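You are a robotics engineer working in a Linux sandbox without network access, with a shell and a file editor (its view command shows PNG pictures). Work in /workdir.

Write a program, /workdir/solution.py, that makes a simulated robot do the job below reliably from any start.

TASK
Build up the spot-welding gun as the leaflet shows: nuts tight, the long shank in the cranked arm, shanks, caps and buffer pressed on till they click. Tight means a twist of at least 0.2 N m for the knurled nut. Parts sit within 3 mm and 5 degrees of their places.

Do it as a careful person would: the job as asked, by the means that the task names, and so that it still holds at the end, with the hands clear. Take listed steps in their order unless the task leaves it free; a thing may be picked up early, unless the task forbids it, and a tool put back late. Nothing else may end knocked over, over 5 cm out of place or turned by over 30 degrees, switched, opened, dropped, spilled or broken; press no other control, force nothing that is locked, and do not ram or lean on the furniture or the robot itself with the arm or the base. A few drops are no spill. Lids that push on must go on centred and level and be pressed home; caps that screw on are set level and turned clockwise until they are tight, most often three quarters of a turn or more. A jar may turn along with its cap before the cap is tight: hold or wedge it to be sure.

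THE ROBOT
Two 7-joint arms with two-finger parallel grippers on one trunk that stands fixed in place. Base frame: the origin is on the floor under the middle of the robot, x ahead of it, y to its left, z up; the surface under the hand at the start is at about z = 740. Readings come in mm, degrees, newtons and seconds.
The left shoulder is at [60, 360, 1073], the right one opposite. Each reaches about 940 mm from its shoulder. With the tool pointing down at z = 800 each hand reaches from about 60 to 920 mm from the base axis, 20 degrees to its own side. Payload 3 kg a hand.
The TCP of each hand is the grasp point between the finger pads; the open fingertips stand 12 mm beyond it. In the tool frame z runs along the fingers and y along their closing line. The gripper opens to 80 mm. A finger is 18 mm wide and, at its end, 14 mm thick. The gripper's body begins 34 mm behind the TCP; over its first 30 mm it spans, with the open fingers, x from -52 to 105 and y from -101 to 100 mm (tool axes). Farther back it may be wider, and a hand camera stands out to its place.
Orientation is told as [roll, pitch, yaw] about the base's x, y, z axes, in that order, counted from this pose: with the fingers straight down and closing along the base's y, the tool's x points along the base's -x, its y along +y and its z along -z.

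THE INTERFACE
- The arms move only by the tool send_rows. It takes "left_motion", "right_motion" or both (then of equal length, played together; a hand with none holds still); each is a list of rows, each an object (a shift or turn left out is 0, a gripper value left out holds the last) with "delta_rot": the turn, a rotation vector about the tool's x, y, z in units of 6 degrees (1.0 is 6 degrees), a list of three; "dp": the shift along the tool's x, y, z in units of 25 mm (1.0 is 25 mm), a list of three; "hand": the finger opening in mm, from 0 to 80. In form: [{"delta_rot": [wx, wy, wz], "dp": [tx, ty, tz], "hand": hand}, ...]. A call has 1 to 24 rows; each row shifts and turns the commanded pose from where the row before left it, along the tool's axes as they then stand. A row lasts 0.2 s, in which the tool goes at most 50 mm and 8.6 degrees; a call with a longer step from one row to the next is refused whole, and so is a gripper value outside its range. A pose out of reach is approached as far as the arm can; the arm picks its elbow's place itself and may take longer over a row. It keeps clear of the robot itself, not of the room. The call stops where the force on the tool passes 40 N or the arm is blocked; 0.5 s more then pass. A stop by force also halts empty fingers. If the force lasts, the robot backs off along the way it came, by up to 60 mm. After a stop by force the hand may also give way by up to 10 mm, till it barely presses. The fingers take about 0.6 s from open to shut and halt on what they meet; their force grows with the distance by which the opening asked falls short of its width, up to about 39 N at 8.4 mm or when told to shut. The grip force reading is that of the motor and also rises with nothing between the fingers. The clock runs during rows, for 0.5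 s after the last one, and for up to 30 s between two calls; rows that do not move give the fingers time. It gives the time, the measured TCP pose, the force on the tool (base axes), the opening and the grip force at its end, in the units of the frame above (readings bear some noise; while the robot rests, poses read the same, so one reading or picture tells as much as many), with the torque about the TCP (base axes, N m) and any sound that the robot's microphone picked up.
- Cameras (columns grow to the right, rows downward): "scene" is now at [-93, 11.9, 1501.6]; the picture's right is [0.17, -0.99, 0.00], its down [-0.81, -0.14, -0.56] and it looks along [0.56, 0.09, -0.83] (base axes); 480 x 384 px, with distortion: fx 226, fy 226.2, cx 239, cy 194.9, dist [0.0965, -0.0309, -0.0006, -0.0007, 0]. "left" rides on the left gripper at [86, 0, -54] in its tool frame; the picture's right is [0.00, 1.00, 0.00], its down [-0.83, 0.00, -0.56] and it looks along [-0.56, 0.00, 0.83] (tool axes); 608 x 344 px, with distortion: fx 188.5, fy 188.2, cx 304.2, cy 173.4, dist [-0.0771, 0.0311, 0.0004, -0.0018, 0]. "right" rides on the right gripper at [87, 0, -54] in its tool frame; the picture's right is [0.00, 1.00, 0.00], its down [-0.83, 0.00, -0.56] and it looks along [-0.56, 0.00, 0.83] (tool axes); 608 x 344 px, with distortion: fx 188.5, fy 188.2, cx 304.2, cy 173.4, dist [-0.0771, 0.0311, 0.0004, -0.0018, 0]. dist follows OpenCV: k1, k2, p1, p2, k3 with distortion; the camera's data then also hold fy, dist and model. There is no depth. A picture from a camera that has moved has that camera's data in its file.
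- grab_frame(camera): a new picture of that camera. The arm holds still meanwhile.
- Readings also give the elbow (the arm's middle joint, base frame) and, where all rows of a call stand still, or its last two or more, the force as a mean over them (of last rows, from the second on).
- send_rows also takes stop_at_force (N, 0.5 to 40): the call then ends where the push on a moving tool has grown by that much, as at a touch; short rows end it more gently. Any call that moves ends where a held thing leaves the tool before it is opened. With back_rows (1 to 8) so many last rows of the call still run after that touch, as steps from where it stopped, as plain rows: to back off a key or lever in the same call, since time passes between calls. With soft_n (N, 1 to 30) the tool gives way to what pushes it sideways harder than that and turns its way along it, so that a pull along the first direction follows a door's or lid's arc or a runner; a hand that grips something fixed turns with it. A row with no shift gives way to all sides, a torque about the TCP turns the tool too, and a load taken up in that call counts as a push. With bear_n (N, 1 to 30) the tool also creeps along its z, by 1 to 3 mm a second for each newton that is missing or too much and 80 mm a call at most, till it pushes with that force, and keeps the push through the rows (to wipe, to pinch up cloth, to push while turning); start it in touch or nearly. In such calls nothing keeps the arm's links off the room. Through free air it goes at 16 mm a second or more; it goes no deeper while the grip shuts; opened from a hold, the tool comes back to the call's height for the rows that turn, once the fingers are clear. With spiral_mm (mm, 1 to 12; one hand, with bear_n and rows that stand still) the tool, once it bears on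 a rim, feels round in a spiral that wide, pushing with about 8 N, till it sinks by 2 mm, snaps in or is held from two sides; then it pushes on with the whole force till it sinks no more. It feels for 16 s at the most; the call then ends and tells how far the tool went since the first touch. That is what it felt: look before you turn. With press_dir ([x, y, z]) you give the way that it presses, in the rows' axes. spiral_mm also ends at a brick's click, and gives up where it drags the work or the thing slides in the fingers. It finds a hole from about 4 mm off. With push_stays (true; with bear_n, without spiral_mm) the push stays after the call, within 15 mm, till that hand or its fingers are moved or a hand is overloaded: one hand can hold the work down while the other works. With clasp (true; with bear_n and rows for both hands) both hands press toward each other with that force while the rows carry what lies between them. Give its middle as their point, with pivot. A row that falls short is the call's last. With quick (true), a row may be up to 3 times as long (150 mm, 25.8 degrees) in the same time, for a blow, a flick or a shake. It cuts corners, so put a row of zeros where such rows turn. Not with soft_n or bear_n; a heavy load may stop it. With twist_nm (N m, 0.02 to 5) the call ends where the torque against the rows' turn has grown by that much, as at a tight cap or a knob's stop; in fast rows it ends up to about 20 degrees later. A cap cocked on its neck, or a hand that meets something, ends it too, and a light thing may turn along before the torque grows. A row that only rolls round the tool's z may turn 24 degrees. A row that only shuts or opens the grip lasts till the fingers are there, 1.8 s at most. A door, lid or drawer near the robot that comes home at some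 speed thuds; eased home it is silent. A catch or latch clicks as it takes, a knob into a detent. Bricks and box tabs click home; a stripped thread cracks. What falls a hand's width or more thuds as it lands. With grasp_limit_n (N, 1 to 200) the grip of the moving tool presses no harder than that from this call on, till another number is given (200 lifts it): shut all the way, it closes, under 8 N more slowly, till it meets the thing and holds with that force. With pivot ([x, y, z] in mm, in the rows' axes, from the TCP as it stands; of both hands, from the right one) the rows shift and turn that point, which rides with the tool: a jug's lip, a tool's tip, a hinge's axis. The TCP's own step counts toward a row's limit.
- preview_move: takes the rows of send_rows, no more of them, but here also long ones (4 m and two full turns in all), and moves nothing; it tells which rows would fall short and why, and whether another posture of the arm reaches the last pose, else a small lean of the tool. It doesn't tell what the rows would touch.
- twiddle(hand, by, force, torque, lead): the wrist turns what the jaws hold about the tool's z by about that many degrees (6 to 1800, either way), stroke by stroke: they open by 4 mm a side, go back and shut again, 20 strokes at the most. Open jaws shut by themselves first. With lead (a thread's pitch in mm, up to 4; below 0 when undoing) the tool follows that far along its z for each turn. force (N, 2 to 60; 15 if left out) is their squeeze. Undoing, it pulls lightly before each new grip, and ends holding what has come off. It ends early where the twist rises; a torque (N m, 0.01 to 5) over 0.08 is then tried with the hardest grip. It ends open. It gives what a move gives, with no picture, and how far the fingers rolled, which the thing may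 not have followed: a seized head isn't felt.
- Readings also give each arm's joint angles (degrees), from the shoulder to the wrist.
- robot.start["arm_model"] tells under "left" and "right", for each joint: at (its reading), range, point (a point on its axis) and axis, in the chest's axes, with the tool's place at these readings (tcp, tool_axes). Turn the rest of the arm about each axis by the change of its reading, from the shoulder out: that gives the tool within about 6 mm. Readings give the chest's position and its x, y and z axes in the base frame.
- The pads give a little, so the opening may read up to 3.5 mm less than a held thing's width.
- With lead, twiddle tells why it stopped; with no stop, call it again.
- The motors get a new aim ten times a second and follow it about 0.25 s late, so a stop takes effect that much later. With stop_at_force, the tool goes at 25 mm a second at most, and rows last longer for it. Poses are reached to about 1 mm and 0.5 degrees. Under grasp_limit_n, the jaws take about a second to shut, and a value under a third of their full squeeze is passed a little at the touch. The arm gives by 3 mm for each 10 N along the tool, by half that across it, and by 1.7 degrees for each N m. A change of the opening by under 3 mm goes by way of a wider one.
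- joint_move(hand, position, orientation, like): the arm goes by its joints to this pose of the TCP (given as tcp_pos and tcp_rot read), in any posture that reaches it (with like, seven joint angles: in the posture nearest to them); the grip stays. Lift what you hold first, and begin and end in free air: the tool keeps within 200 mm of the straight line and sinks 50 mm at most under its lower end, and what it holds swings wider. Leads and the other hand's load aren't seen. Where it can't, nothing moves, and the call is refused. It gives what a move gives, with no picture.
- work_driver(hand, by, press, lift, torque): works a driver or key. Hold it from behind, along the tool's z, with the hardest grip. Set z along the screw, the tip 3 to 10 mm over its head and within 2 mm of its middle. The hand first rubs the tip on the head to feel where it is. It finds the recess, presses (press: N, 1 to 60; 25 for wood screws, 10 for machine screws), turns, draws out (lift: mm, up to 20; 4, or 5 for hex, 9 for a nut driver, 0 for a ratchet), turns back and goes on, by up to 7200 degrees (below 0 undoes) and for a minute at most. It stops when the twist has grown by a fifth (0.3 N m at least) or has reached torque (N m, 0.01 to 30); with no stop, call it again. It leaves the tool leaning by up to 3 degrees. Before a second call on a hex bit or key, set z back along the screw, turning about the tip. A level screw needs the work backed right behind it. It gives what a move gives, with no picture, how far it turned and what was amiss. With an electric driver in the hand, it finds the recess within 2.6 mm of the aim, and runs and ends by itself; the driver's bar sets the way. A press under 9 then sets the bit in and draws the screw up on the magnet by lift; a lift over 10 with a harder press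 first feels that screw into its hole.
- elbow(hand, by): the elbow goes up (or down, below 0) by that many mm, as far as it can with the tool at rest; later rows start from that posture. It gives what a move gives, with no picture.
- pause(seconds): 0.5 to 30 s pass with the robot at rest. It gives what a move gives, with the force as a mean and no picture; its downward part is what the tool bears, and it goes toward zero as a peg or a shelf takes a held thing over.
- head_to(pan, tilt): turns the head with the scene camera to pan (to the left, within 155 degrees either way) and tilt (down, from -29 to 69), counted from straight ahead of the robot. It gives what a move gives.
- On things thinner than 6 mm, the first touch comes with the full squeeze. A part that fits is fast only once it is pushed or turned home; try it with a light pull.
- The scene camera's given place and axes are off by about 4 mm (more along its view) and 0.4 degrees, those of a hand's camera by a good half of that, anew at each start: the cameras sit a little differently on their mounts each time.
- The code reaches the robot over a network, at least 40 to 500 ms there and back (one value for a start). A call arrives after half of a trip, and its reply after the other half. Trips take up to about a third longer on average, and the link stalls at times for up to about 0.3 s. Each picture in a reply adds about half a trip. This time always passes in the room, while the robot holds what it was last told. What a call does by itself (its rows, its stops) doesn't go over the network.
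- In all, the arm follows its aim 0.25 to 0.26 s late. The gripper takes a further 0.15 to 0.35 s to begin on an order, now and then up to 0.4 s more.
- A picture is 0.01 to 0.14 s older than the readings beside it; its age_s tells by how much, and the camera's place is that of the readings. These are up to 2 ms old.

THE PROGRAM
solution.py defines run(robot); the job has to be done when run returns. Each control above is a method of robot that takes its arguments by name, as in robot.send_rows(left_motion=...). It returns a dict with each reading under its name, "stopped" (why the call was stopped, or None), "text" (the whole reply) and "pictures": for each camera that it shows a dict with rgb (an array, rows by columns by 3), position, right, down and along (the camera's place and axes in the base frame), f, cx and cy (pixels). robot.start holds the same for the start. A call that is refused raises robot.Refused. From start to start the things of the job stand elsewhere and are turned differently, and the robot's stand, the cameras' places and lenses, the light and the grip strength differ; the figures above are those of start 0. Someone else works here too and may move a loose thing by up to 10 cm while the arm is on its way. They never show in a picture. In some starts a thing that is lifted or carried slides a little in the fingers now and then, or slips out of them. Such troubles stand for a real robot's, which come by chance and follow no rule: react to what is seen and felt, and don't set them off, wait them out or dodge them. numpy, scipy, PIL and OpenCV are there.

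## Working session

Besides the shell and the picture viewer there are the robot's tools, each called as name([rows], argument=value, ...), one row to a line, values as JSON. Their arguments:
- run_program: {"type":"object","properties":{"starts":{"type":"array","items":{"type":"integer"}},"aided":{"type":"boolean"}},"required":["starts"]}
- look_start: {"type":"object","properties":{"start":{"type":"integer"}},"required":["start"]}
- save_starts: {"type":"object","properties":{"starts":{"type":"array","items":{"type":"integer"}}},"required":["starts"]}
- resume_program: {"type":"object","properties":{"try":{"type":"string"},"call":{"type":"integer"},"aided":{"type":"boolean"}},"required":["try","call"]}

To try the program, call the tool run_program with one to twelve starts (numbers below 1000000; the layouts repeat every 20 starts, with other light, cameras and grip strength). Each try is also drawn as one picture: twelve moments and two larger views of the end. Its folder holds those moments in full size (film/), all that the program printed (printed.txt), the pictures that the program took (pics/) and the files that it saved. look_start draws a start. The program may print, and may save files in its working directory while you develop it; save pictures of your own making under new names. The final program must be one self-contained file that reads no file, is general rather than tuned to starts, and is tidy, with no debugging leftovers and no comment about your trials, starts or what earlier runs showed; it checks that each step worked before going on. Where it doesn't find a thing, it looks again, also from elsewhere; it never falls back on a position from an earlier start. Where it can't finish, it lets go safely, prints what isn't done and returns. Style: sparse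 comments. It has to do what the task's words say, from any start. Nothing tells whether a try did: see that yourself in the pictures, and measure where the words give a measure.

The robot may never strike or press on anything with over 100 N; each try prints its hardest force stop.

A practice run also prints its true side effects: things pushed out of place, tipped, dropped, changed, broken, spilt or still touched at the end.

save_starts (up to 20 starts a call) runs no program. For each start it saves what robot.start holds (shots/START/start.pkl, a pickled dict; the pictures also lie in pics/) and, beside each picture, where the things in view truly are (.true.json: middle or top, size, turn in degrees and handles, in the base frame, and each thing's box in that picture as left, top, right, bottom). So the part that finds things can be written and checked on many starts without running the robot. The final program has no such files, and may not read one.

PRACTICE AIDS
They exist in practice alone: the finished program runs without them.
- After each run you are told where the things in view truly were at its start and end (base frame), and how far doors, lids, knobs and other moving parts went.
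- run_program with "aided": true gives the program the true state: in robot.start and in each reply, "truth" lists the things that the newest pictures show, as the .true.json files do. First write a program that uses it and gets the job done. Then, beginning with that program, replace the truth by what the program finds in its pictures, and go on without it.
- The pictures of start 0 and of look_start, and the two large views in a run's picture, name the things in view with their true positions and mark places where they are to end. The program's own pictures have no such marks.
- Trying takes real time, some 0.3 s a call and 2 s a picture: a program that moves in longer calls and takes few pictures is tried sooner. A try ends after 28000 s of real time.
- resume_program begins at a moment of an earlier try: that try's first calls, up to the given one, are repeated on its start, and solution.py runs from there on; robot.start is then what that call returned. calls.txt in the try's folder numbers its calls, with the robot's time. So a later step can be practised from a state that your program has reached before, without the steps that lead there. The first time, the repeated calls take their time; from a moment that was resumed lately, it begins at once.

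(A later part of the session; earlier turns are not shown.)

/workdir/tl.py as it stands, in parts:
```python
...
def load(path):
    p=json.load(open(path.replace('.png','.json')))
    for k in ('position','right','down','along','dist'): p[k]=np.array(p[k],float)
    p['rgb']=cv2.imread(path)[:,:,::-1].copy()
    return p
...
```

```bash
cd /workdir && cat src/n_hands* src/p_fit* hook.py
```

```text
# ---------------------------------------------------------------- taking, sliding and setting down

HOVER = 45


def gone_by(part, pose):
    return norm(apply(pose, part.shape.centre) - part.centre)


def approach(station, arm, part, tool, gap):
    """Goes over a loose part and looks at it. Gives the tool's pose as corrected by the look, or None."""
    if not station.travel(arm, shift(0, 0, HOVER) @ tool, gap):
        return None
    pose, quality = refined([station.glance(arm, part)], part.name, part.pose, 3)
    trusted, part.just_found = part.just_found, False
    if quality > 0.4 and gone_by(part, pose) < 5:
        tool, part.pose = pose @ inv(part.pose) @ tool, pose
    elif not trusted:
        return station.find_again(part)
    return tool


def take(station, grip):
    arm, part = grip.arm, grip.part
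    tool = approach(station, arm, part, grip.tool, grip.opening)
    if tool is None:
        return False
    over = shift(0, 0, 18) @ tool
    if arm.feel(over[:3, 3] - arm.aim[:3, 3], 6) < 3 and arm.line(over):
        arm.settle(over, 0.7)
        if arm.feel(-18 * Z, 6) < 3:
            arm.grip(0)
            if -4.5 < arm.gap - grip.width < 3:
                view = station.glance(arm, part)
                pose = view.tool @ grip.held
                pose[2, 3] += part.centre[2] - apply(pose, part.shape.centre)[2]
                seen, grip.quality = refined([view], part.name, pose, 2)
                part.pose = seen if grip.quality > 0.25 else pose
                grip.held, arm.load = inv(view.tool) @ part.pose, grip
                return True
            arm.grip(grip.opening)
    arm.mishaps.append(tool)
    arm.nudge(HOVER * Z)
    station.find_again(part)
    return False


def let_go(arm, room=7):
    grip, arm.load = arm.load, None
    grip.part.pose = arm.pose @ grip.held
    arm.grip(grip.width + room)
    arm.nudge(35 * Z)


def still_held(station, arm):
    """If the part has slipped out of the fingers, looks for it below."""
    if arm.gap > arm.load.width - 5:
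        return True
    part, arm.load = arm.load.part, None
    part.pose = arm.pose @ shift(-part.shape.centre)
    station.find_again(part)
    return False


def check_hold(station, view, grip):
    """Measures how the part sits in the fingers now, and tells whether that is sure."""
    part = grip.part
    view.expect(station.bench.things(part))
    part.pose = view.tool @ grip.held
    pose, quality = refined([view], part.name, part.pose, 1)
    if gone_by(part, pose) > 1.2 or quality < 0.8 * grip.quality:
        pinch, options = view.tool @ shift(0, 0, 7), []
        for slide, tip in itertools.product((0, 3, 6, 10), (0, 12, -12)):
            guess = shift(0, 0, -slide) @ pinch @ turn(Y, tip) @ inv(pinch) @ part.pose
            guess = fit([view], part.shape, guess, (1, 0.5, 2.5, 0.5, 5, 0.5), (5, 3, 2, 1.5), about=pinch)
            options.append((match([view], part.shape, guess) - slide / 200 - abs(tip) / 200, guess))
        best = max(options, key=lambda o: o[0])
        if best[0] > quality + 0.05:
            quality, pose = best
    if quality < 0.35 * grip.quality:
        return False
    part.pose, grip.held = pose, inv(view.tool) @ pose
    return True


def set_down(station, arm, target):
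    """Puts the held part on a free spot, the right way up if it can, and looks how it came to lie."""
    grip, bench = arm.load, station.bench
    part = grip.part
    cost, pose, rest = best_set_down(bench, station.arms, grip, grip.held, target,
                                     lambda: min(onward_cost(bench, station.arms, part, target), 40))
    if pose is None:
        pose = rest = anywhere(bench, station.arms, grip)
    arrived = station.travel(arm, shift(0, 0, 22) @ pose @ inv(grip.held))
    if still_held(station, arm):
        arm.feel(-25 * Z if arrived else (BENCH_LEVEL - arm.pose[2, 3]) * Z, 3)
        let_go(arm, 12)
        station.find_again(part)


def drag(station, part, arm, tool, move):
    tool = approach(station, arm, part, tool, 2)
    if tool is not None:
        arm.line(shift(0, 0, 15) @ tool)
        if abs(arm.feel(-21 * Z, 4) - 6) < 4.5:
            arm.nudge(move[:3, 3], step=8, bear_n=6, press_dir=(-arm.aim[2, :3]).tolist())
            part.pose = move @ part.pose
        else:
            arm.mishaps.append(tool)
        arm.nudge(HOVER * Z)
        station.find_again(part)


# ---------------------------------------------------------------- fitting the parts

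PITCH = 1.25
THREAD = 7.6


def bring(station, arm, step):
    """Carries the held part to just before its seat. Gives its pose when seated and how far over that to let go."""
    grip, bench = arm.load, station.bench
    for _ in range(3):
        target = bench.host_pose(step) @ step.seat
        axis = target[:3, 2]
        _, pose, drop = best_way_in(grip, grip.held, target, bench.obstacles(target[:3, 3], 330, grip.part))
        if pose is None:
            break
        seat, entry = inv(bench.host_pose(step)) @ pose, shift((step.slide + 3.5) * axis)
        planned = entry @ pose @ inv(grip.held)
        if not station.travel(arm, shift(0, 0, 20) @ planned):
            break
        view = arm.look()
        grip.part.pose = view.tool @ grip.held
        station.register(view, step)
        if not check_hold(station, view, grip):
            arm.mishaps.append(pose @ inv(grip.held))
            break
        pose = bench.host_pose(step) @ seat
        before = entry @ pose @ inv(grip.held)
        if norm(rotvec(inv(planned) @ before)) < 4:
            arm.line(shift(0, 0, 12) @ before)
            if arm.feel(-12 * Z) > 2:
                break
            arm.settle(before, point=grip.held[:3, 3], axis=axis)
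            return pose, drop
    return None, 0


def push_on(arm, step, pose, drop):
    """Slides the held part onto its seat, feeling round where it sticks, and tells whether it got there."""
    axis = pose[:3, 2]
    home = THREAD if step.fixing == 'screw' else drop

    def left():
        return ((arm.pose @ arm.load.held - pose)[:3, 3] @ axis) - home

    def done():
        return 'snap' in arm.sounds if step.fixing == 'click' else left() < 2.5

    arm.sounds = ''
    arm.feel(-(left() + (0 if drop else 3)) * axis)
    for width in (3, 3, 5):
        if done() or left() < -8:
            break
        arm.send([arm.aim] * 3, bear_n=25 if step.fixing == 'click' else 8, spiral_mm=width,
                 press_dir=(-axis @ arm.aim[:3, :3]).tolist())
        if step.fixing == 'click' and not done() and left() < 4:
            arm.feel(-9 * axis, 35)
    return done() and left() > -8


def height_seen(views, part, seated, slide):
    """How far up its axis from the seat the pictures show the part, and how well it fits there."""
    options = []
    for height in np.arange(0, slide + 4, 4):
        pose = fit(views, part.shape, seated @ shift(0, 0, height), (0.3, 0.3, 2, 0, 0, 0), (3, 2, 1.5), about=seated)
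        options.append((match(views, part.shape, pose) + 0.05 * (height == 0), (inv(seated) @ pose)[2, 3]))
    return max(options)[::-1]


def inspect(station, arm, part, step, seated, expected=0):
    """Checks that the part is on its seat; if not, it counts as loose again."""
    views = [station.glance(arm, part)]
    height, quality = height_seen(views, part, seated, step.slide)
    if abs(height - expected) > 2.5 or quality < 0.3:
        more = station.look_round(apply(seated, part.shape.centre), 130, (60, -60))
        views += [view.expect(station.bench.things(part)) for view in more]
        height, quality = height_seen(views, part, seated, step.slide)
    part.pose = seated @ shift(0, 0, height)
    if quality < 0.2:
        station.find_again(part)
    return quality >= 0.2 and abs(height - expected) <= 3


def widest_sweep(arm, around, top):
    """The tool's place for turning a nut with this top, and the yaws between which the open fingers have room."""
    yaws = arm.polar(shift(top))[1] - 45 * arm.side + np.arange(-140, 141, 5)
    best = None, [0]
    for bite in (9, 6.5, 4.5, 3.5):
        place = top + (12 - bite) * Z
        free = [around.clearance(hand_bulk(34), tool_pose(place, yaw)) > 1.3 and arm.strain(tool_pose(place, yaw)) < 1 for yaw in yaws]
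        sweep = max(([yaws[i] for i in group] for ok, group in itertools.groupby(range(len(yaws)), free.__getitem__) if ok),
                    key=len, default=[])
        if len(sweep) > 1.5 * len(best[1]):
            best = place, sweep
    return best[0], best[1][-1], best[1][0]


def roll_to(arm, yaw, pace=23, **options):
    start, angle = arm.aim, arm.polar(arm.aim)[2] - yaw
    count = int(abs(angle) / pace) + 1
    return arm.send([start @ turn(Z, angle * (i + 1) / count) for i in range(count)], **options)


def tighten(station, nut, step):
    """Runs the nut down its stud stroke by stroke, and pulls it up with the full grip."""
    bench = station.bench

    def top(turned):
        return apply(bench.host_pose(step) @ step.seat, (0, 0, 14.6 + max(THREAD - turned / 360 * PITCH, 0)))

    around = bench.obstacles(top(0), 300, nut)
    arm = min(station.arms, key=lambda a: effort(a, tool_pose(top(2000), a.polar(shift(top(0)))[1])) + a.parked / 2)
    turned, stiff, sweep = 0, 0, None
    for _ in range(40):
        place, start, end = widest_sweep(arm, around, top(turned + 280))
        if place is None:
            break
        if sweep is None or not end - 3 < arm.polar(arm.aim)[2] < start + 3:
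            if not station.travel(arm, tool_pose(place + 22 * Z, start), 34):
                break
            station.register(arm.look(), step)
            place[:2], sweep = top(0)[:2], True
            arm.feel(place + Z - arm.aim[:3, 3])
            arm.settle(tool_pose(place + Z, start), 0.6)
        else:
            roll_to(arm, start)
            arm.line(tool_pose(place + Z, start))
        arm.send([arm.aim, shift(-Z) @ arm.aim], 0 if stiff else 21)
        if abs(arm.gap - 24.8) > 2.2:
            break
        if stiff:
            stopped = not roll_to(arm, max(end, start - 46), 2, twist_nm=0.4)
        else:
            stopped = not roll_to(arm, end, twist_nm=0.15)
        turned += start - arm.polar(arm.pose)[2]
        arm.send([arm.aim], 34)
        if stopped and stiff:
            arm.nudge(35 * Z)
            return arm
        stiff = stopped
    arm.grip(34)
    arm.nudge(35 * Z)
    return None


def fit_part(station, arm, step):
    part = arm.load.part
    pose, drop = bring(station, arm, step)
    if pose is None or not push_on(arm, step, pose, drop):
        if pose is not None:
            arm.mishaps.append(pose @ inv(arm.load.held))
            arm.feel(max(step.slide + 4 - (inv(pose) @ arm.pose @ arm.load.held)[2, 3], 1) * pose[:3, 2], 15)
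        if still_held(station, arm):
            set_down(station, arm, station.bench.host_pose(step) @ step.seat)
        return False
    let_go(arm)
    if step.fixing == 'screw':
        arm = tighten(station, part, step)
        if arm is None:
            station.find_again(part)
            return False
    if not inspect(station, arm, part, step, pose):
        return False
    part.step, part.pose = step, pose if part.name in TWO_WAY else station.bench.host_pose(step) @ step.seat
    return True


def build(station, step):
    bench = station.bench
    for _ in range(10):
        target = bench.host_pose(step) @ step.seat
        if not bench.loose(step.name):
            station.search(step.name, bench.tray[:3, 3])
        if not bench.loose(step.name):
            raise Unfinished(f'the {step.name} is nowhere to be seen')
        cost, action = choose(bench, station.arms, bench.loose(step.name), target)
        if cost == np.inf:
            raise Unfinished(f'the hands cannot get at the {step.name}')
        if action[0] == 'drag':
            drag(station, *action[1:])
        elif take(station, action[1]):
            if action[0] == 'relay':
                set_down(station, action[1].arm, target)
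            elif fit_part(station, action[1].arm, step):
                return
    raise Unfinished(f'the {step.name} would not go on')


def run(robot):
    station, to_do = Station(robot), list(STEPS)
    try:
        station.survey()
        while to_do:
            build(station, to_do[0])
            to_do.pop(0)
    except (Unfinished, robot.Refused) as trouble:
        print(f'Stopped: {trouble}. Not fitted: {", ".join(step.name for step in to_do)}.')
    for arm in station.arms:
        if arm.load:
            arm.feel((BENCH_LEVEL - arm.pose[2, 3]) * Z, 3)
            let_go(arm)
        station.park(arm)

import pickle,time,traceback,sys
np.set_printoptions(precision=1,suppress=True,linewidth=170)
LOG=open('log.txt','w'); T0=time.time(); SP=[None]; ITEMS={}; QUIET=[0]
def log(*a): print(*a,file=LOG,flush=True)
def r1(v): return str(np.round(np.asarray(v,float),1).tolist()).replace(', ',' ')
class Spy:
    def __init__(s,r): s.r=r; s.start=r.start; s.Refused=r.Refused; s.n=0; s.pics=0; s.clock=0; SP[0]=s
    def __getattr__(s,name):
        def f(**k):
            o=getattr(s.r,name)(**k); s.n+=1
            if name!='grab_frame':
                h=k.get('hand') or ('left' if 'left_motion' in k else 'right'); s.clock=o['clock']
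                extra={a:str(b)[:200] for a,b in o.items() if not a.startswith(('left','right','chest','head','text','pictures','clock','stops so','truth','stopped in','arm_model')) and b}
                extra.update({a:str(b)[:200] for a,b in o.items() if a.startswith(('the left','the right')) and b})
                log(f"    [{s.n}] {h[0]} {name if name!='send_rows' else len(k[h+'_motion'])} {({a:b for a,b in k.items() if 'motion' not in a and a not in('hand','press_dir')}) or ''} t{o['clock']} {o[h+'_tcp_pos']} r{o[h+'_tcp_rot']} F{o[h+'_force']} M{o[h+'_moment']} gap {o[h+'_finger_gap']} gf {o[h+'_gripper_force']} q{[round(q) for q in o[h+'_joint angles']]} {extra or ''}".replace(', ',' '))
            else: s.last=o['pictures'][k['camera']]
            if name=='grab_frame' and k['camera']=='scene': pickle.dump(s.last,open(f'scene{s.n}.pkl','wb'))
            return o
        return f
_look=Arm.look
def look(self):
    v=_look(self); r=self.robot; r.pics+=1; v.number=r.pics; log(f'    [{r.n}] pic {r.pics} {self.name}')
    pic=dict(r.last); pic['rgb']=cv2.imencode('.jpg',np.asarray(pic['rgb'],np.uint8),[1,97,cv2.IMWRITE_JPEG_SAMPLING_FACTOR,cv2.IMWRITE_JPEG_SAMPLING_FACTOR_444])[1]
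    b=ST[0].bench
    pickle.dump(dict(pic=pic,arm=self.name,tool=v.tool,gap=self.gap,mount=self.mount,bias=self.bias.copy(),balance=self.balance,bench=state(ST[0]) if b.outline else None),open(f'p{r.pics:03d}.pkl','wb'))
    return v
Arm.look=look
ST=[None]
def state(st): return dict(gun=st.bench.gun,tray=st.bench.tray,leaflet=st.bench.leaflet,outline=st.bench.outline.points,parts=[(p.name,p.pose,0,p.step is not None) for p in st.bench.parts],arms={a.name:(a.mount,a.bias,a.balance) for a in st.arms},load={a.name:(a.load.part.name,a.load.held) for a in st.arms if a.load})
def wrap_(owner,name,before=None,after=None,quiet=False):
    f=getattr(owner,name) if owner else globals()[name]
    def g(*a,**k):
        c=before(*a,**k) if before else None
        QUIET[0]+=quiet
        try: o=f(*a,**k)
        finally: QUIET[0]-=quiet
        if after: after(o,c,*a,**k)
        return o
    if owner: setattr(owner,name,g)
    else: globals()[name]=g
def desc(g): return '%s%d/%d y%d'%(g.arm.name[0].upper(),np.degrees(np.arcsin(g.tool[2,0])),np.degrees(np.arcsin(g.tool[2,1])),heading(g.tool[:3,1])-90)
def pd(p): return '%s %s t%d'%(p.name,r1(p.centre),angle_between(p.pose[:3,2],Z))
def keep(views,name,T):
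    for v in views: ITEMS.setdefault(v.number,[]).append((name,T,v.T))
    pickle.dump(ITEMS,open('items.pkl','wb'))
def _sv(o,c,st): pickle.dump(state(st),open('survey.pkl','wb')); log('SURVEY gun',r1(st.bench.gun[:3,3]),'missing',st.missing(),'cpu',round(time.process_time()))
wrap_(Station,'survey',lambda st:ST.__setitem__(0,st),_sv,True)
wrap_(None,'build',lambda st,s:log(f'STEP {[x is s for x in STEPS].index(True)} {s.name} t{SP[0].clock} pic{SP[0].pics}'))
wrap_(None,'choose',lambda *a:time.process_time(),lambda o,c,*a:log(' choose %.1f'%o[0],o[1] and o[1][0],o[1] and (desc(o[1][1])+' '+pd(o[1][1].part) if o[1][0]!='drag' else r1(o[1][4][:2,3])),'%.0fs'%(time.process_time()-c)))
def _rf(o,c,views,name,T,doubt):
    if not QUIET[0]: keep(views,name,o[0]); log('  %s p%d q%.2f off'%(sys._getframe(2).f_code.co_name,views[0].number,o[1]),r1(apply(o[0],SHAPES[name].centre)-apply(T,SHAPES[name].centre)),'%.1f'%rotvec(o[0]@inv(T))[2])
wrap_(None,'refined',None,_rf)
wrap_(Station,'review',lambda st,*a:list(st.bench.parts),lambda o,c,st,views,*a:log(' !review',len(views),'last p%d'%views[-1].number,'forgot',[pd(p) for p in c if p not in st.bench.parts],'found',[pd(p) for p in st.bench.parts if p not in c],'missing',st.missing()),True)
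wrap_(Station,'search',lambda st,n,p:log(' !search',n,r1(p)))
wrap_(Station,'travel',None,lambda o,c,st,a,g,*x:o or log(' !travel failed',a.name,r1(g[:3,3]),r1(a.pose[:3,3]),a.reply['stopped']))
def _rg(o,c,st,v,s):
    h=inv(st.bench.gun)@st.bench.host_pose(s)
    if s.host!='gun': keep([v],s.host,st.bench.host_pose(s))
    log('  register p%d'%v.number,r1(v.arm.bias-c),'' if s.host=='gun' else 'host %s %.1f'%(r1(h[:3,3]),heading(h[:3,0])))
wrap_(Station,'register',lambda st,v,s:v.arm.bias,_rg)
def _ch(o,c,st,v,g):
    d=inv(c)@g.held; keep([v],g.part.name,v.tool@g.held); m=norm(apply(g.held,g.part.shape.centre)-apply(c,g.part.shape.centre))
    if not o or m>1.2: log(' !hold',o,r1(apply(g.held,g.part.shape.centre)-apply(c,g.part.shape.centre)),r1(rotvec(g.held@inv(c))))
wrap_(None,'check_hold',lambda st,v,g:g.held,_ch)
wrap_(None,'take',None,lambda o,c,st,g:log('  take gap %.1f/%.1f'%(g.arm.gap,g.width)) if o else log(' !take failed'))
wrap_(None,'bring',None,lambda o,c,st,a,s:o[0] is None and log(' !bring failed gap',a.gap))
def _po(o,c,a,s,pose,drop):
    e=(a.pose@a.load.held-pose)[:3,3]@ST[0].bench.gun[:3,:3]
    log('  push' if o else ' !push failed','calls',SP[0].n-c,'at',r1(e),'drop',drop,'spirals',SPI[0],a.sounds,'pitch %.0f'%angle_between(a.pose[:3,2],-Z)); SPI[0]=0
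SPI=[0]
wrap_(Arm,'send',lambda a,p,g=None,**k:SPI.__setitem__(0,SPI[0]+('spiral_mm' in k)))
wrap_(None,'push_on',lambda *a:SP[0].n,_po)
def _hs(o,c,views,part,seated,slide): keep(views,part.name,seated@shift(0,0,o[0])); log('  seen' if len(views)==1 else ' !seen',[v.number for v in views],'h%.1f q%.2f'%o)
wrap_(None,'height_seen',None,_hs)
TURN=[]
def _rt(o,c,a,yaw,pace=23,**k):
    if k: TURN.append('%d%s'%(c-a.polar(a.pose)[2],'' if o else '*' if pace>3 else '#%.2f'%a.reply[a.name+'_moment'][2]))
wrap_(None,'roll_to',lambda a,*x,**k:a.polar(a.aim)[2],_rt)
wrap_(None,'tighten',lambda *a:TURN.clear(),lambda o,c,*a:log('  tighten' if o else ' !tighten failed',o and o.name,sum(int(t.split('*')[0].split('#')[0]) for t in TURN),' '.join(TURN[-4:]),len(TURN)))
wrap_(None,'set_down',lambda *a:log(' !set_down'))
_run=run
def run(robot):
    r=Spy(robot)
    try: _run(r)
    except Exception: log(traceback.format_exc()); print(traceback.format_exc()[-600:])
    log(*s)
```

```bash
cd /workdir && cat sp.py lg.py dev.py tr.py; ls runs | tail -30; nproc; free -g
```

```text
"raw calls of the insertions of a step: python sp.py RUN STEP"
import sys,glob,re
for spec in sys.argv[1:]:
    run,k=spec.split(':'); f=glob.glob(f'/workdir/runs/{run}*/log.txt')[0]; step=None; buf=[]; print('--',spec)
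    for l in open(f).read().split('\n'):
        if l.startswith('STEP'): step=l.split()[1]
        if step!=k: continue
        if l.startswith('  check_hold'): buf=[]
        buf.append(l)
        if l.startswith(('  push',' !push')):
            i=[j for j,b in enumerate(buf) if 'stop_at_force' in b]; i=i[1]-1 if len(i)>1 else 0
            for b in buf[i:]:
                b=re.sub(r"the force on the tool changed by as much as was asked[^\"]*","touch",b).replace("; the commanded pose is now the measured one","")
                b=re.sub(r"'stopped': .stopped in row \d+ \(\w+ hand\): ","",b); b=re.sub(r" gf [\d.]+ q\[[^]]*\]| t[\d.]+","",b); b=b.replace("'stop_at_force'","saf").replace("it sank and bears again or is held from two sides","sank")
                print(b.strip()[:300])
"python lg.py RUNPREFIX [a] : trouble lines only;  python lg.py RUN STEP [v] : one step in full"
import sys,glob,re
fs=sorted(glob.glob(f'/workdir/runs/{sys.argv[1]}*/log.txt'))
for f in fs:
    L=open(f).read().split('\n'); step=None; shown=None; a=sys.argv[2:]
    if a and a[0][0].isdigit():
        ks=[int(x) for x in a[0].split(',')]
        for l in L:
            if l.startswith('STEP'): step=int(l.split()[1])
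            if step in ks and (len(a)>1 or not l.startswith('    [')):
                l=re.sub(r"the force on the tool changed by as much as was asked[^\"]*","touch",l).replace("; the commanded pose is now the measured one","")
                print(re.sub(r"'stopped': .stopped in ","",l)[:330])
        continue
    print('==',f.split('/')[-2])
    tb=False
    for l in L:
        if l.startswith('STEP'): step=l
        tb=(tb or l.startswith('Traceback')) and not l.startswith('END')
        if tb: continue
        if l.startswith((' !','SURVEY','END')) or (l.startswith(' choose') and ' fit ' not in l) or (a and not l.startswith(('    [','STEP'))):
            if step!=shown and not l.startswith('END'): print(step); shown=step
            print(l[:230])
    if any(l.startswith('Traceback') for l in L): print('\n'.join([l for l in L if l.strip()][-8:-1]))
    if not any(l.startswith('END') for l in L): print('... at',step)
import glob as _g,pickle,json,sys,time
for _f in sorted(_g.glob('/workdir/src/[a-y]_*.py')): exec(compile(open(_f).read(),_f,'exec'))
from tl import load,save,sheet,zoom,gam,pk,grid
np.set_printoptions(precision=2,suppress=True,linewidth=170)
def overlay(view,items,s=4,box=None,others=(),g=0.7,pad=14):
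    pts=[]
    for shape,T in items:
        idx=seen_edges(view,shape,T,others,5000); pts.append(view.project(apply(T,shape.P[idx])))
    allp=np.vstack(pts)
    if box is None:
        if not len(allp): return np.zeros((10,10,3),np.uint8)
        box=np.r_[np.maximum(allp.min(0)-pad,0),np.minimum(allp.max(0)+pad,view.size)].astype(int)
    im=gam(zoom(np.clip(view.img,0,255).astype(np.uint8),s,list(box)),g)
    for k,uv in enumerate(pts):
        for p in (uv-box[:2]+.5)*s-.5: cv2.circle(im,(int(p[0]*8),int(p[1]*8)),8,[(0,255,0),(0,255,255),(255,0,255),(255,255,0)][k%4],-1,cv2.LINE_AA,3)
    return im
def lastrun(): return sorted(_g.glob('/workdir/runs/0*'))[-1].split('/')[-1]
def kept(run,i):
    tag,d,gap,items=pk(run,i); v=View.__new__(View); v.__dict__.update(d); v.img=v.img.astype(np.float32)
    v.masks=[(hand_shape(round(gap)+1),v.tool)]; return tag,v,items
def show(run,ids=None,cols=4,s=3,box=(224,130,384,290),name='v/a.png'):
    ids=ids or range(1,1+len(_g.glob(f'/workdir/runs/{run}/p[0-9]*.pkl'))); ims=[];lab=[]
    for i in ids:
        tag,v,items=kept(run,i); ims.append(overlay(v,[(SHAPES[n],T) for n,T in items],s,np.array(box))); lab.append(f'{i} {tag}')
    sheet(ims,cols,name,lab)
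class FakeArm:
    def __init__(s,n): s.name=n; s.mount=np.eye(4); s.bias=np.zeros(3); s.balance=None
def rec(run,i,raw=False):
    d=pickle.load(open(f'/workdir/runs/{run}/p{i:03d}.pkl','rb')); pic=dict(d['pic']); pic['rgb']=cv2.imdecode(pic['rgb'],1)
    pic['position']=np.array(pic['position'])+d['bias']
    v=View(pic,d['mount']); v.tool=d['tool']; v.gap=d['gap']; v.masks=[(hand_shape(round(d['gap'])+1),v.tool)]; v.hand=d['arm']; v.balance=d['balance']; v.number=i
    return v
def npics(run): return len(_g.glob(f'/workdir/runs/{run}/p[0-9]*.pkl'))
def restore(run,i):
    "the bench as the program knew it at picture i (0: after the survey)"
    d=pickle.load(open(f'/workdir/runs/{run}/survey.pkl','rb')) if not i else pickle.load(open(f'/workdir/runs/{run}/p{i:03d}.pkl','rb'))['bench']
    b=Bench(d['gun'],d['tray'],d['leaflet']); b.outline=Solid(d['outline'],edges=False); b.parts=[]; b.load=d.get('load')
    for n,T,_,f in d['parts']:
        p=Part(n,T); b.parts.append(p)
        if f: p.step=min((s for s in STEPS if s.name==n),key=lambda s:norm((b.gun@({'gun':np.eye(4),'straight arm':STEPS[0].seat,'cranked arm':STEPS[6].seat}[s.host])@s.seat-T)[:3,3]))
    return b
def shots(run,ids,s=3,cols=4,box=None,name='v/a.png',g=0.7,size=(160,140),plain=False):
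    "crops with the poses that the program fitted"
    I=pickle.load(open(f'/workdir/runs/{run}/items.pkl','rb')); ims=[]
    for i in ids:
        v=rec(run,i); it=I.get(i,[])[-2:]
        if it: v.T=it[-1][2]
        c=v.project(apply(it[-1][1],SHAPES[it[-1][0]].centre)) if it else v.size/2
        lo=np.clip(c-np.array(size)/2,0,v.size-size).astype(int); bx=np.array(box) if box else np.r_[lo,lo+size]
        ims.append(overlay(v,[(SHAPES[n],T) for n,T,_ in it],s,bx,g=g) if it and not plain else gam(zoom(np.clip(v.img,0,255).astype(np.uint8),s,list(bx)),g))
    sheet(ims,cols,name,[str(i) for i in ids])
from dev import *
TN={'straight copper arm':'straight arm','black clamp plate':'clamp plate','thrust washer':'washer','cranked moving arm':'cranked arm','large pivot bush':'large bush','spacer sleeve':'sleeve','green side plate':'side plate','small link bush':'small bush','link pin':'pin','braided copper shunt':'shunt','knurled nut':'nut','rubber buffer':'buffer'}
def tpose(t):
    n=TN[t['name']]; return n,shift(t['centre'])@turn(Z,t['yaw'])@turn(Y,t['tilt'])@shift(-SHAPES[n].centre)
def truth(s): return [tpose(t) for t in json.load(open(f'shots/{s}/pics/000_scene.true.json'))['things'] if t['name'] in TN]
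002_start5
003_start0
004_start0
005_start0
006_start0
007_start0
008_start0
009_start0
009_start2
009_start5
009_start7
010_start1
010_start10
010_start11
010_start3
010_start4
010_start6
010_start8
010_start9
011_start0
011_start1
011_start4
011_start6
f0
f2
2
               total        used        free      shared  buff/cache   available
Mem:               3           0           3           0           0           3
Swap:              0           0           0
```

```bash
cd /workdir && cat fake.py; python -c "
import json;d=json.load(open('shots/0/pics/000_scene.true.json'));print(json.dumps(d)[:1500])" 2>/dev/null || ls shots/0 shots/0/pics
```

```text
"a crude stand-in for the robot, to try the program's logic offline: python fake.py START [fault=step ...]"
from dry import *
import os
COL={'bench':(61,70,80),'steel':(120,120,120),'white':(215,215,215),'silver':(165,165,165),'grey':(105,105,105),'black':(30,30,30),'copper':(149,100,74),'brass':(139,120,66),'red':(136,50,50),'green':(55,90,56),None:(45,45,45)}
BOR={'nut':[(0,0,4.9)],'washer':[(0,0,6.8)],'sleeve':[(0,0,6.6)],'large bush':[(0,0,6.4)],'small bush':[(0,0,4.5)],'side plate':[(-32,0,6.5),(32,0,6.5)],'cranked arm':[(0,0,9.6),(8,62,6.5)],'shunt':[(0,0,4.8),(-97.7,85.9,4.8)],'clamp plate':[(-22,0,3.8),(0,0,5),(22,0,3.8)],'straight arm':[(-22,0,3.8),(0,0,5),(22,0,3.8)]}
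BOR={id(SHAPES[k]):v for k,v in BOR.items()}
class Fake:
    class Refused(Exception): pass
    def __init__(s,k,faults):
        s.b,_=bench_for(k); s.start=pickle.load(open(f'/workdir/shots/{k}/start.pkl','rb')); s.state={a:b for a,b in s.start.items() if a!='pictures'}
        s.T={a.name:a.pose for a in fake_arms(k)}; s.held={}; s.faults=faults; s.turned=0; s.k=0; s.rays={}; s.cam={}; s.rng=np.random.default_rng(k)
        for n in s.T:
            v=View(s.start['pictures'][n]); s.cam[n]=inv(s.T[n])@v.T
    def seat(s): return s.b.host_pose(STEPS[s.k])@STEPS[s.k].seat
    def over(s,P):
        if s.k>19: return None
        l=(inv(s.seat())@P)[:3,3]
        if STEPS[s.k].name in TWO_WAY|ROUND or 1: return l[2] if norm(l[:2])<3 and -9<l[2]<STEPS[s.k].slide+1 else None
    def drop(s,p,d=(0,0,0)):
        t=angle_between(p.pose[:3,2],Z); r=min(RESTS.get(p.name,(0,)),key=lambda r:abs(r-t))
        if p.name in ROUND: p.pose=shift(p.centre*(1,1,0)+(0,0,740)+d)@standing(p.name,(r,heading(p.pose[:3,2])+90))
        else: p.pose=on_bench(p.shape,at(*(p.pose[:3,3]+d),heading(p.pose[:3,0])))
    def fault(s,n):
        if s.faults.get(n)==s.k: s.faults.pop(n); print('FAULT',n); return True
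    def send_rows(s,left_motion=None,right_motion=None,**o):
        h='left' if left_motion else 'right'; rows=left_motion or right_motion; stop=heard=None; assert 0<len(rows)<25
        for r in rows:
            d,w=25*np.array(r['dp']),6*np.array(r['delta_rot'])
            if norm(d)>50 or norm(w)>(24 if norm(w[:2])<1e-3 and norm(d)<1e-3 else 8.6): raise s.Refused(f'row {d} {w}')
        if 'spiral_mm' in o: rows=[{'dp':np.array(o['press_dir']),'delta_rot':[0,0,0]}]*2
        for r in rows:
            d,w=25*np.array(r['dp']),6*np.array(r['delta_rot']); A=s.T[h]; B=A@shift(d)@turn(w); n=int(norm(d))+1; s.state['clock']+=0.2
            for i in range(n):
                T=between(A,B,(i+1)/n); p,H=s.held.get(h,(None,None))
                if p and norm(d)+norm(w)>0.01:
                    z,z0=s.over(T@H),s.over(p.pose); st=STEPS[min(s.k,19)]
                    if z is not None and z0 is not None and z<z0-0.01 and 'twist_nm' not in o and z<(THREAD-s.turned/288 if st.fixing=='screw' else 3 if st.fixing=='click' and 'bear_n' not in o else 0):
                        stop='touch'; heard='snap' if st.fixing=='click' and 'bear_n' in o else None; break
                    if apply(T@H,p.shape.points)[:,2].min()<min(739.8,p.floor-0.01): stop='touch'; break
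                    if 'twist_nm' in o:
                        if s.turned>2150+(25 if o['twist_nm']>.2 else 0): stop='twist'; s.turned+=1000*(o['twist_nm']>.2); break
                        s.turned+=w[2]/n
                    p.pose=T@H
                    if T[2,3]>800 and norm(p.centre[:2]-apply(s.b.gun,(0,-20,0))[:2])>210 and norm(d[:2])>5:
                        if s.fault('drop'): s.drop(p,(-15,10,0)); del s.held[h]; s.state[h+'_finger_gap']=0; stop='left'; s.T[h]=T; break
                    if T[2,3]>800 and norm(d[:2])>5 and s.fault('slide'): s.held[h]=p,shift(0,0,4)@H
                elif not p and s.state[h+'_finger_gap']<5:
                    tip=apply(T,(0,5,12)); q=[q for q in s.b.loose() if q.shape.distance(apply(inv(q.pose),[tip-(0,0,1.5 if 'bear_n' in o else 0)]))[0]<0]
                    if q and 'bear_n' in o: q[0].pose=shift((T-s.T[h])[:3,3])@q[0].pose
                    elif q and T[2,3]<s.T[h][2,3]: stop='touch'; break
                s.T[h]=T
            if stop: break
            if 'hand' in r:
                g=r['hand']; p,H=s.held.get(h,(None,None)); T=s.T[h]
                if p and g>s.state[h+'_finger_gap']+1:
                    del s.held[h]; z=s.over(p.pose); st=STEPS[s.k]
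                    if z is None: s.drop(p)
                    elif st.fixing=='screw' and s.turned<3000: p.pose=s.seat()@shift(0,0,THREAD-s.turned/288)
                    else:
                        p.pose=s.seat(); p.step=st; s.k+=1; s.turned=0
                        if s.fault('move'):
                            for q in s.b.loose(STEPS[s.k].name)[:1]: q.pose=shift(-75,-30,0)@q.pose; q.pose=on_bench(q.shape,q.pose,748) if q.floor>742 else q.pose
                if h not in s.held:
                    s.state[h+'_finger_gap']=g
                    for q in s.b.loose():
                        for pt,_,wd,_,_ in HOLDS[q.name]:
                            l=apply(inv(T)@q.pose,pt)
                            if h not in s.held and g<wd and abs(l[0])<4 and abs(l[1])<4 and -2<l[2]<13:
                                q.pose=shift(-l[1]*T[:3,1]*(1,1,0))@q.pose; s.held[h]=q,inv(T)@q.pose; s.state[h+'_finger_gap']=wd-0.8
        T=s.T[h]; s.state['clock']=round(s.state['clock']+0.8,1); s.state[h+'_tcp_pos']=T[:3,3].round(1).tolist()
        s.state[h+'_tcp_rot']=Rotation.from_matrix(T[:3,:3]@DOWN[:3,:3].T).as_euler('xyz',True).round(2).tolist()
        if stop: s.T[h]=shift(s.state[h+'_tcp_pos']); s.T[h][:3,:3]=Rotation.from_euler('xyz',s.state[h+'_tcp_rot'],degrees=True).as_matrix()@DOWN[:3,:3]
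        return {**s.state,'stopped':stop,'heard':heard}
    def elbow(s,**k): return {**s.state,'stopped':None}
    def grab_frame(s,camera):
        pic=dict(s.start['pictures'][camera]); v=View(pic); things=s.b.things()
        if camera!='scene':
            v.T=s.T[camera]@s.cam[camera]; things=things+[(hand_shape(round(s.state[camera+'_finger_gap'])+1),s.T[camera])]
            pic.update(position=v.T[:3,3].tolist(),right=v.T[:3,0],down=v.T[:3,1],along=v.T[:3,2])
        if camera not in s.rays: s.rays[camera]=lens_rays(tuple(2*v.size),tuple(2*v.f),tuple(2*v.c+0.5),tuple(v.dist))
        rays=s.rays[camera]; W=rays@v.T[:3,:3].T; depth=(740-v.eye[2])/np.minimum(W[:,2],-.01); P=v.eye+W*depth[:,None]
        lo,hi=s.b.outline.points.min(0),s.b.outline.points.max(0); img=np.where(((P>lo)&(P<hi)).all(1)[:,None],np.array(COL['bench'],'f4'),np.float32(50))
        for shape,T in things:
            S=inv(T)@v.T; c=apply(inv(S),shape.centre); near=np.flatnonzero(rays@c>np.sqrt(max(c@c-shape.radius**2,0))-1e3*(norm(c)<shape.radius)); R=rays[near]@S[:3,:3].T
            for so in shape.solids:
                e=so.entry(S[:3,3],R); k=np.flatnonzero(e<depth[near]); Q=S[:3,3]+R[k]*e[k,None]
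                N=so.planes[(so.planes[:,:3]@Q.T+so.planes[:,3:]).argmax(0),:3]; sh=0.75+0.25*(N@T[:3,:3].T@(0.3,0.4,1))
                for x,y,r in BOR.get(id(shape),[]): sh[(norm(Q[:,:2]-(x,y))<r)&(abs(N[:,2])>.9)]*=0.5
                depth[near[k]]=e[k]; img[near[k]]=sh[:,None]*COL['white' if shape is LEAFLET else so.paint]
        pic['rgb']=img.reshape(v.size[1],v.size[0],3).astype(np.uint8)
        return {'pictures':{camera:pic}}
if __name__=='__main__':
    k=int(sys.argv[1]); r=Fake(k,{a.split('=')[0]:int(a.split('=')[1]) for a in sys.argv[2:]}); d=f'runs/f{k}'; os.system(f'rm -rf {d}'); os.makedirs(d); os.chdir(d)
    ns={}; exec(compile(''.join(open(f).read() for f in sorted(glob.glob('/workdir/src/[a-y]_*.py'))+['/workdir/hook.py']),'/workdir/solution.py','exec'),ns); ns['run'](r); print('fitted',r.k)
{"time_s": 0.0, "things": [{"name": "straight copper arm", "centre": [257.0, 215.0, 750.0], "size": [214.0, 24.0, 20.0], "yaw": -83.0, "tilt": 0, "foot_top_z": [740.0, 760.0], "box": [170, 218, 230, 228]}, {"name": "black clamp plate", "centre": [352.0, 302.0, 745.0], "size": [66.0, 24.0, 10.0], "yaw": -92.0, "tilt": 0, "foot_top_z": [740.0, 750.0], "box": [176, 195, 194, 203]}, {"name": "thrust washer", "centre": [599.0, -163.0, 757.0], "size": [34.0, 32.0, 5.0], "yaw": -87.0, "tilt": 0, "foot_top_z": [755.0, 760.0], "box": [301, 161, 309, 168]}, {"name": "cranked moving arm", "centre": [482.0, 562.0, 760.0], "size": [208.0, 94.0, 40.0], "yaw": -139.0, "tilt": 0, "foot_top_z": [740.0, 780.0], "box": [126, 147, 153, 186]}, {"name": "large pivot bush", "centre": [502.0, -93.0, 752.0], "size": [30.0, 29.0, 24.0], "yaw": -97.0, "tilt": 0, "foot_top_z": [740.0, 764.0], "box": [285, 176, 292, 184]}, {"name": "spacer sleeve", "centre": [337.0, -248.0, 755.0], "size":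 [20.0, 20.0, 30.0], "yaw": -38.0, "tilt": 0, "foot_top_z": [740.0, 770.0], "box": [325, 217, 334, 225]}, {"name": "green side plate", "centre": [331.0, 111.0, 745.0], "size": [96.0, 32.0, 10.0], "yaw": -83.0, "tilt": 0, "foot_top_z": [740.0, 750.0], "box": [220, 206, 244, 214]}, {"name": "small link bush", "centre": [601.0, -211.0, 755.0], "size": [20.0, 19.0, 14.0], "yaw": 175.0, "tilt": 0, "foot_top_z": [748.0, 762.0], "box": [315, 162, 319, 168]}, {"name": "link pin", "centre": [274.0, -68.0, 759.0], "size": [18.0, 
```

```bash
cd /workdir && python sp.py 011_start0:8 011_start1:0 011_start4:13 | cut -c1-260 | head -90
```

```text
-- 011_start0:8
-- 011_start1:0
[58] l 1  [547.7 261.6 843.7] r[-0.1 10.9 89.6] F[-0.4 0.9 -5.2] M[-0.02 -0.01 0.01] gap 15.5
[59] l 8 {saf: 5} [546.3 261.5 809.9] r[-0.1 10.8 90.0] F[-1.6 -0.4 -5.2] M[0.02 0.01 0.0] gap 15.5 {touch"}
[60] l 4 {saf: 5} [546.4 261.5 809.5] r[0.0 10.9 89.9] F[-3.9 1.1 -2.9] M[-0.05 0.02 -0.06] gap 15.5 {touch"}
[61] l 3 {'bear_n': 8 'spiral_mm': 3} [545.7 261.5 808.7] r[-0.3 10.5 90.6] F[1.3 0.1 -4.7] M[0.13 0.01 -0.07] gap 15.5 {sank' 'the left tool went since the first touch': '[-0.8 -0.1 -0.5]'}
[62] l 3 {'bear_n': 8 'spiral_mm': 3} [546.1 261.5 808.3] r[0.0 10.7 90.4] F[-0.1 1.6 -1.7] M[0.04 -0.03 -0.08] gap 15.5 {sank' 'the left tool went since the first touch': '[0.3 0.0 -0.2]'}
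[63] l 3 {'bear_n': 8 'spiral_mm': 5} [545.7 261.4 807.9] r[-0.5 10.6 90.4] F[1.8 0.4 -4.9] M[0.09 -0.01 0.03] gap 15.5 {sank' 'the left tool went since the first touch': '[-0.5 0.0 -0.2]'}
!push failed calls 5 at [-0.2 -0.7 13.3] drop 0 spirals 3  pitch 11
[92] l 1  [545.8 262.1 838.8] r[0.1 0.1 -89.7] F[0.3 0.0 -5.7] M[0.02 -0.02 0.05] gap 15.6
[93] l 8 {saf: 5} [546.3 261.6 790.3] r[0.1 0.0 -90.2] F[0.5 -0.3 -5.6] M[0.0 -0.02 0.01] gap 15.6 {touch"}
push calls 1 at [0.7 -0.1 1.3] drop 0 spirals 0  pitch 0
-- 011_start4:13
[600] l 1  [464.1 146.5 831.3] r[0.2 10.0 22.0] F[0.7 -0.3 -1.2] M[0.02 0.01 -0.02] gap 15.1
[601] l 5 {saf: 5} [464.5 147.2 812.1] r[-0.2 9.8 22.1] F[0.2 -0.4 -1.8] M[0.04 -0.03 -0.01] gap 14.2 {touch"}
[602] l 1 {saf: 5} [464.8 147.2 812.0] r[-0.2 9.7 21.6] F[-0.7 0.5 -0.3] M[0.03 0.02 0.01] gap 14.2 {touch"}
[603] l 3 {'bear_n': 8 'spiral_mm': 3} [466.1 154.5 806.9] r[0.1 10.2 21.1] F[-6.3 3.1 8.2] M[0.01 0.04 -0.19] gap 13.8 {'the left tool went since the first touch': '[1.5 7.4 -5.1]'}
push calls 3 at [-8.1 0.7 -1.4] drop 0 spirals 1  pitch 10
```

```bash
cd /workdir && python lg.py 011 | cut -c1-200 | head -120
```

```text
== 011_start0
SURVEY gun [495.4 94.1 739.3] missing [] cpu 46
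STEP 5 sleeve t356.1 pic41
 !travel failed left [495.9 30.2 873.6] [338.4 -243.4 841.9] stopped in row 2 (left hand): the held thing left the tool; the commanded pose is now the measured one
 !bring failed gap 0.0
 !search sleeve [338.4 -243.4 775.0]
 !review 3 last p46 forgot [] found ['sleeve [335.1 -245.4 754.8] t0'] missing []
STEP 6 cranked arm t419.0 pic50
 !hold True [-0.5 -0.1 4.2] [-0.1 4.0 0.0]
STEP 8 small bush t496.2 pic59
 !travel failed right [557.2 85.2 838.1] [558.0 73.3 839.5] stopped in row 10 (right hand): the held thing left the tool; the commanded pose is now the measured one
 !bring failed gap 0.0
 !search small bush [558.0 73.3 775.0]
 !review 3 last p64 forgot [] found ['small bush [603.4 6.9 746.8] t180'] missing []
 choose inf None None 1s
END calls 310 pics 64 sim 539.3 real 739 cpu 75 MB 310
== 011_start1
SURVEY gun [645.7 189.3 740.3] missing [] cpu 48
STEP 0 straight arm t83.5 pic20
 !hold True [-1.3 -0.3 3.7] [-0.1 -0.7 -0.2]
 !push failed calls 5 at [-0.2 -0.7 13.3] drop 0 spirals 3  pitch 11
 !set_down
 !search straight arm [624.4 424.5 751.5]
 !review 3 last p26 forgot [] found ['straight arm [623.4 427.8 750.8] t0'] missing []
STEP 2 nut t250.1 pic34
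 !hold True [-0.3 0.3 1.7] [0.0 1.1 -0.0]
 !tighten failed None 3412 46 58* 45 32* 40
 !search nut [546.2 193.5 775.0]
 !review 3 last p41 forgot [] found ['nut [545.8 195.5 812.5] t0'] missing []
 !travel failed left [544.6 196.1 860.0] [544.8 194.8 862.5] stopped in row 3 (left hand): the held thing left the tool; the commanded pose is now the measured one
 !bring failed gap 0.0
 !search nut [544.8 194.8 775.0]
 !review 3 last p46 forgot [] found ['nut [546.0 195.7 812.6] t0'] missing []
 !travel failed left [544.6 195.8 860.1] [545.6 194.3 863.2] stopped in row 3 (left hand): the held thing left the tool; the commanded pose is now the measured one
 !bring failed gap 0.0
 !search nut [545.6 194.3 775.0]
 !review 3 last p51 forgot [] found ['nut [546.0 195.6 812.7] t0'] missing []
 !travel failed left [544.3 196.1 859.9] [543.9 196.0 831.7] stopped in row 3 (left hand): the force on the tool passed its limit at 40 N (the readings are from after the stop); the commanded pose is 
 !bring failed gap 0.0
 !search nut [543.9 196.0 775.0]
 !review 3 last p56 forgot [] found ['nut [545.7 195.5 812.6] t0'] missing []
 !travel failed left [544.2 196.3 860.6] [546.2 193.4 867.0] stopped in row 3 (left hand): the held thing left the tool; the commanded pose is now the measured one
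 !bring failed gap 0.0
 !search nut [546.2 193.4 775.0]
 !review 3 last p61 forgot [] found ['nut [545.8 195.5 812.7] t0'] missing []
 !travel failed left [544.9 195.1 859.4] [547.7 195.2 864.3] stopped in row 3 (left hand): the held thing left the tool; the commanded pose is now the measured one
 !bring failed gap 0.0
 !search nut [547.7 195.2 775.0]
 !review 3 last p66 forgot [] found ['nut [545.5 195.3 812.4] t0'] missing []
 !travel failed left [544.3 196.1 860.1] [543.5 194.8 860.0] stopped in row 3 (left hand): the held thing left the tool; the commanded pose is now the measured one
 !bring failed gap 0.0
 !search nut [543.5 194.8 775.0]
 !review 3 last p71 forgot [] found ['nut [545.8 195.6 812.6] t0'] missing []
 !travel failed left [545.3 195.2 860.5] [544.4 195.6 859.6] stopped in row 3 (left hand): the held thing left the tool; the commanded pose is now the measured one
 !bring failed gap 0.0
 !search nut [544.4 195.6 775.0]
 !review 3 last p76 forgot [] found ['nut [545.8 195.3 812.6] t0'] missing []
 !travel failed left [545.5 195.4 860.0] [544.9 196.0 864.7] stopped in row 3 (left hand): the held thing left the tool; the commanded pose is now the measured one
 !bring failed gap 0.0
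 !search nut [544.9 196.0 775.0]
 !review 3 last p81 forgot [] found ['nut [545.6 195.4 812.5] t0'] missing []
 !travel failed left [545.3 195.6 860.8] [544.6 194.4 863.7] stopped in row 3 (left hand): the held thing left the tool; the commanded pose is now the measured one
 !bring failed gap 0.0
 !search nut [544.6 194.4 775.0]
 !review 3 last p86 forgot [] found ['nut [545.9 195.5 812.7] t0'] missing []
END calls 488 pics 86 sim 906.1 real 1250 cpu 117 MB 362
== 011_start4
SURVEY gun [495.6 89.7 739.6] missing ['cap'] cpu 50
STEP 1 clamp plate t136.0 pic24
 choose 8.5 drag [52.0 30.0] 4s
 !search clamp plate [472.0 295.9 745.6]
 !review 3 last p28 forgot [] found ['clamp plate [469.1 293.8 745.3] t0'] missing ['cap']
STEP 6 cranked arm t428.4 pic49
 !hold False [0.0 0.0 0.0] [0.0 0.0 0.0]
 !bring failed gap 33.0
 !set_down
 !search cranked arm [699.7 576.7 762.3]
 !review 3 last p55 forgot [] found ['cranked arm [700.8 579.3 760.3] t0'] missing ['cap']
 !travel failed left [519.2 131.8 863.8] [685.0 616.1 969.0] stopped in row 9 (left hand): the held thing left the tool; the commanded pose is now the measured one
 !bring failed gap 0.0
 !search cranked arm [685.0 616.1 775.0]
 !review 3 last p60 forgot [] found ['cranked arm [705.5 584.6 760.5] t0'] missing ['cap']
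STEP 9 pin t616.2 pic72
 !search pin [358.6 100.8 759.0]
 !review 3 last p76 forgot [] found ['pin [358.7 100.9 759.0] t0'] missing ['cap']
 !take failed
STEP 11 nut t704.8 pic84
 !travel failed right [494.8 88.6 865.4] [487.9 -118.0 875.4] stopped in row 5 (right hand): the held thing left the tool; the commanded pose is now the measured one
 !bring failed gap 0.2
 !search nut [487.9 -118.0 775.0]
 !review 3 last p89 forgot [] found ['nut [497.0 -120.3 752.4] t89'] missing ['cap']
STEP 13 shunt t982.4 pic99
 !search shunt [471.9 541.3 747.5]
 !review 3 last p103 forgot [] found ['shunt [479.9 541.3 747.5] t0'] missing ['cap']
 !take failed
 !seen [107, 108, 109] h1.0 q0.29
STEP 14 nut t1055.3 pic109
 choose 12.8 relay R38/0 y-25 nut [281.6 -344.5 752.4] t89 12s
 !set_down
 !search nut [575.1 -150.0 749.6]
 !review 3 last p114 forgot [] found ['nut [559.9 -130.6 747.3] t0'] missing ['cap']
 !tighten failed None 0  0
 !search nut [436.5 42.5 775.0]
 !review 3 last p121 forgot [] found ['nut [416.0 40.2 783.2] t180', 'cap [463.3 161.3 779.9] t89'] missing []
 choose 16.7 drag [87.5 -20.9] 7s
 !search nut [585.7 -139.8 752.4]
 !review 3 last p125 forgot [] found ['nut [525.6 -123.7 747.3] t180'] missing []
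 choose 34.1 relay R-25/0 y59 nut [525.6 -123.7 747.3] t180 9s
 !set_down
 !search nut [299.8 49.6 751.7]
 !review 3 last p130 forgot [] found ['nut [282.6 61.3 747.4] t0'] missing []
STEP 15 nut t1406.5 pic136
 choose inf None None 1s
END calls 792 pics 136 sim 1413.4 real 1841 cpu 172 MB 317
== 011_start6
SURVEY gun [546.7 89.9 739.2] missing [] cpu 47
STEP 0 straight arm t78.9 pic20
 !push failed calls 5 at [0.6 -1.0 17.3] drop 0 spirals 3  pitch 1
 !set_down
 !search straight arm [775.7 -374.3 754.1]
```

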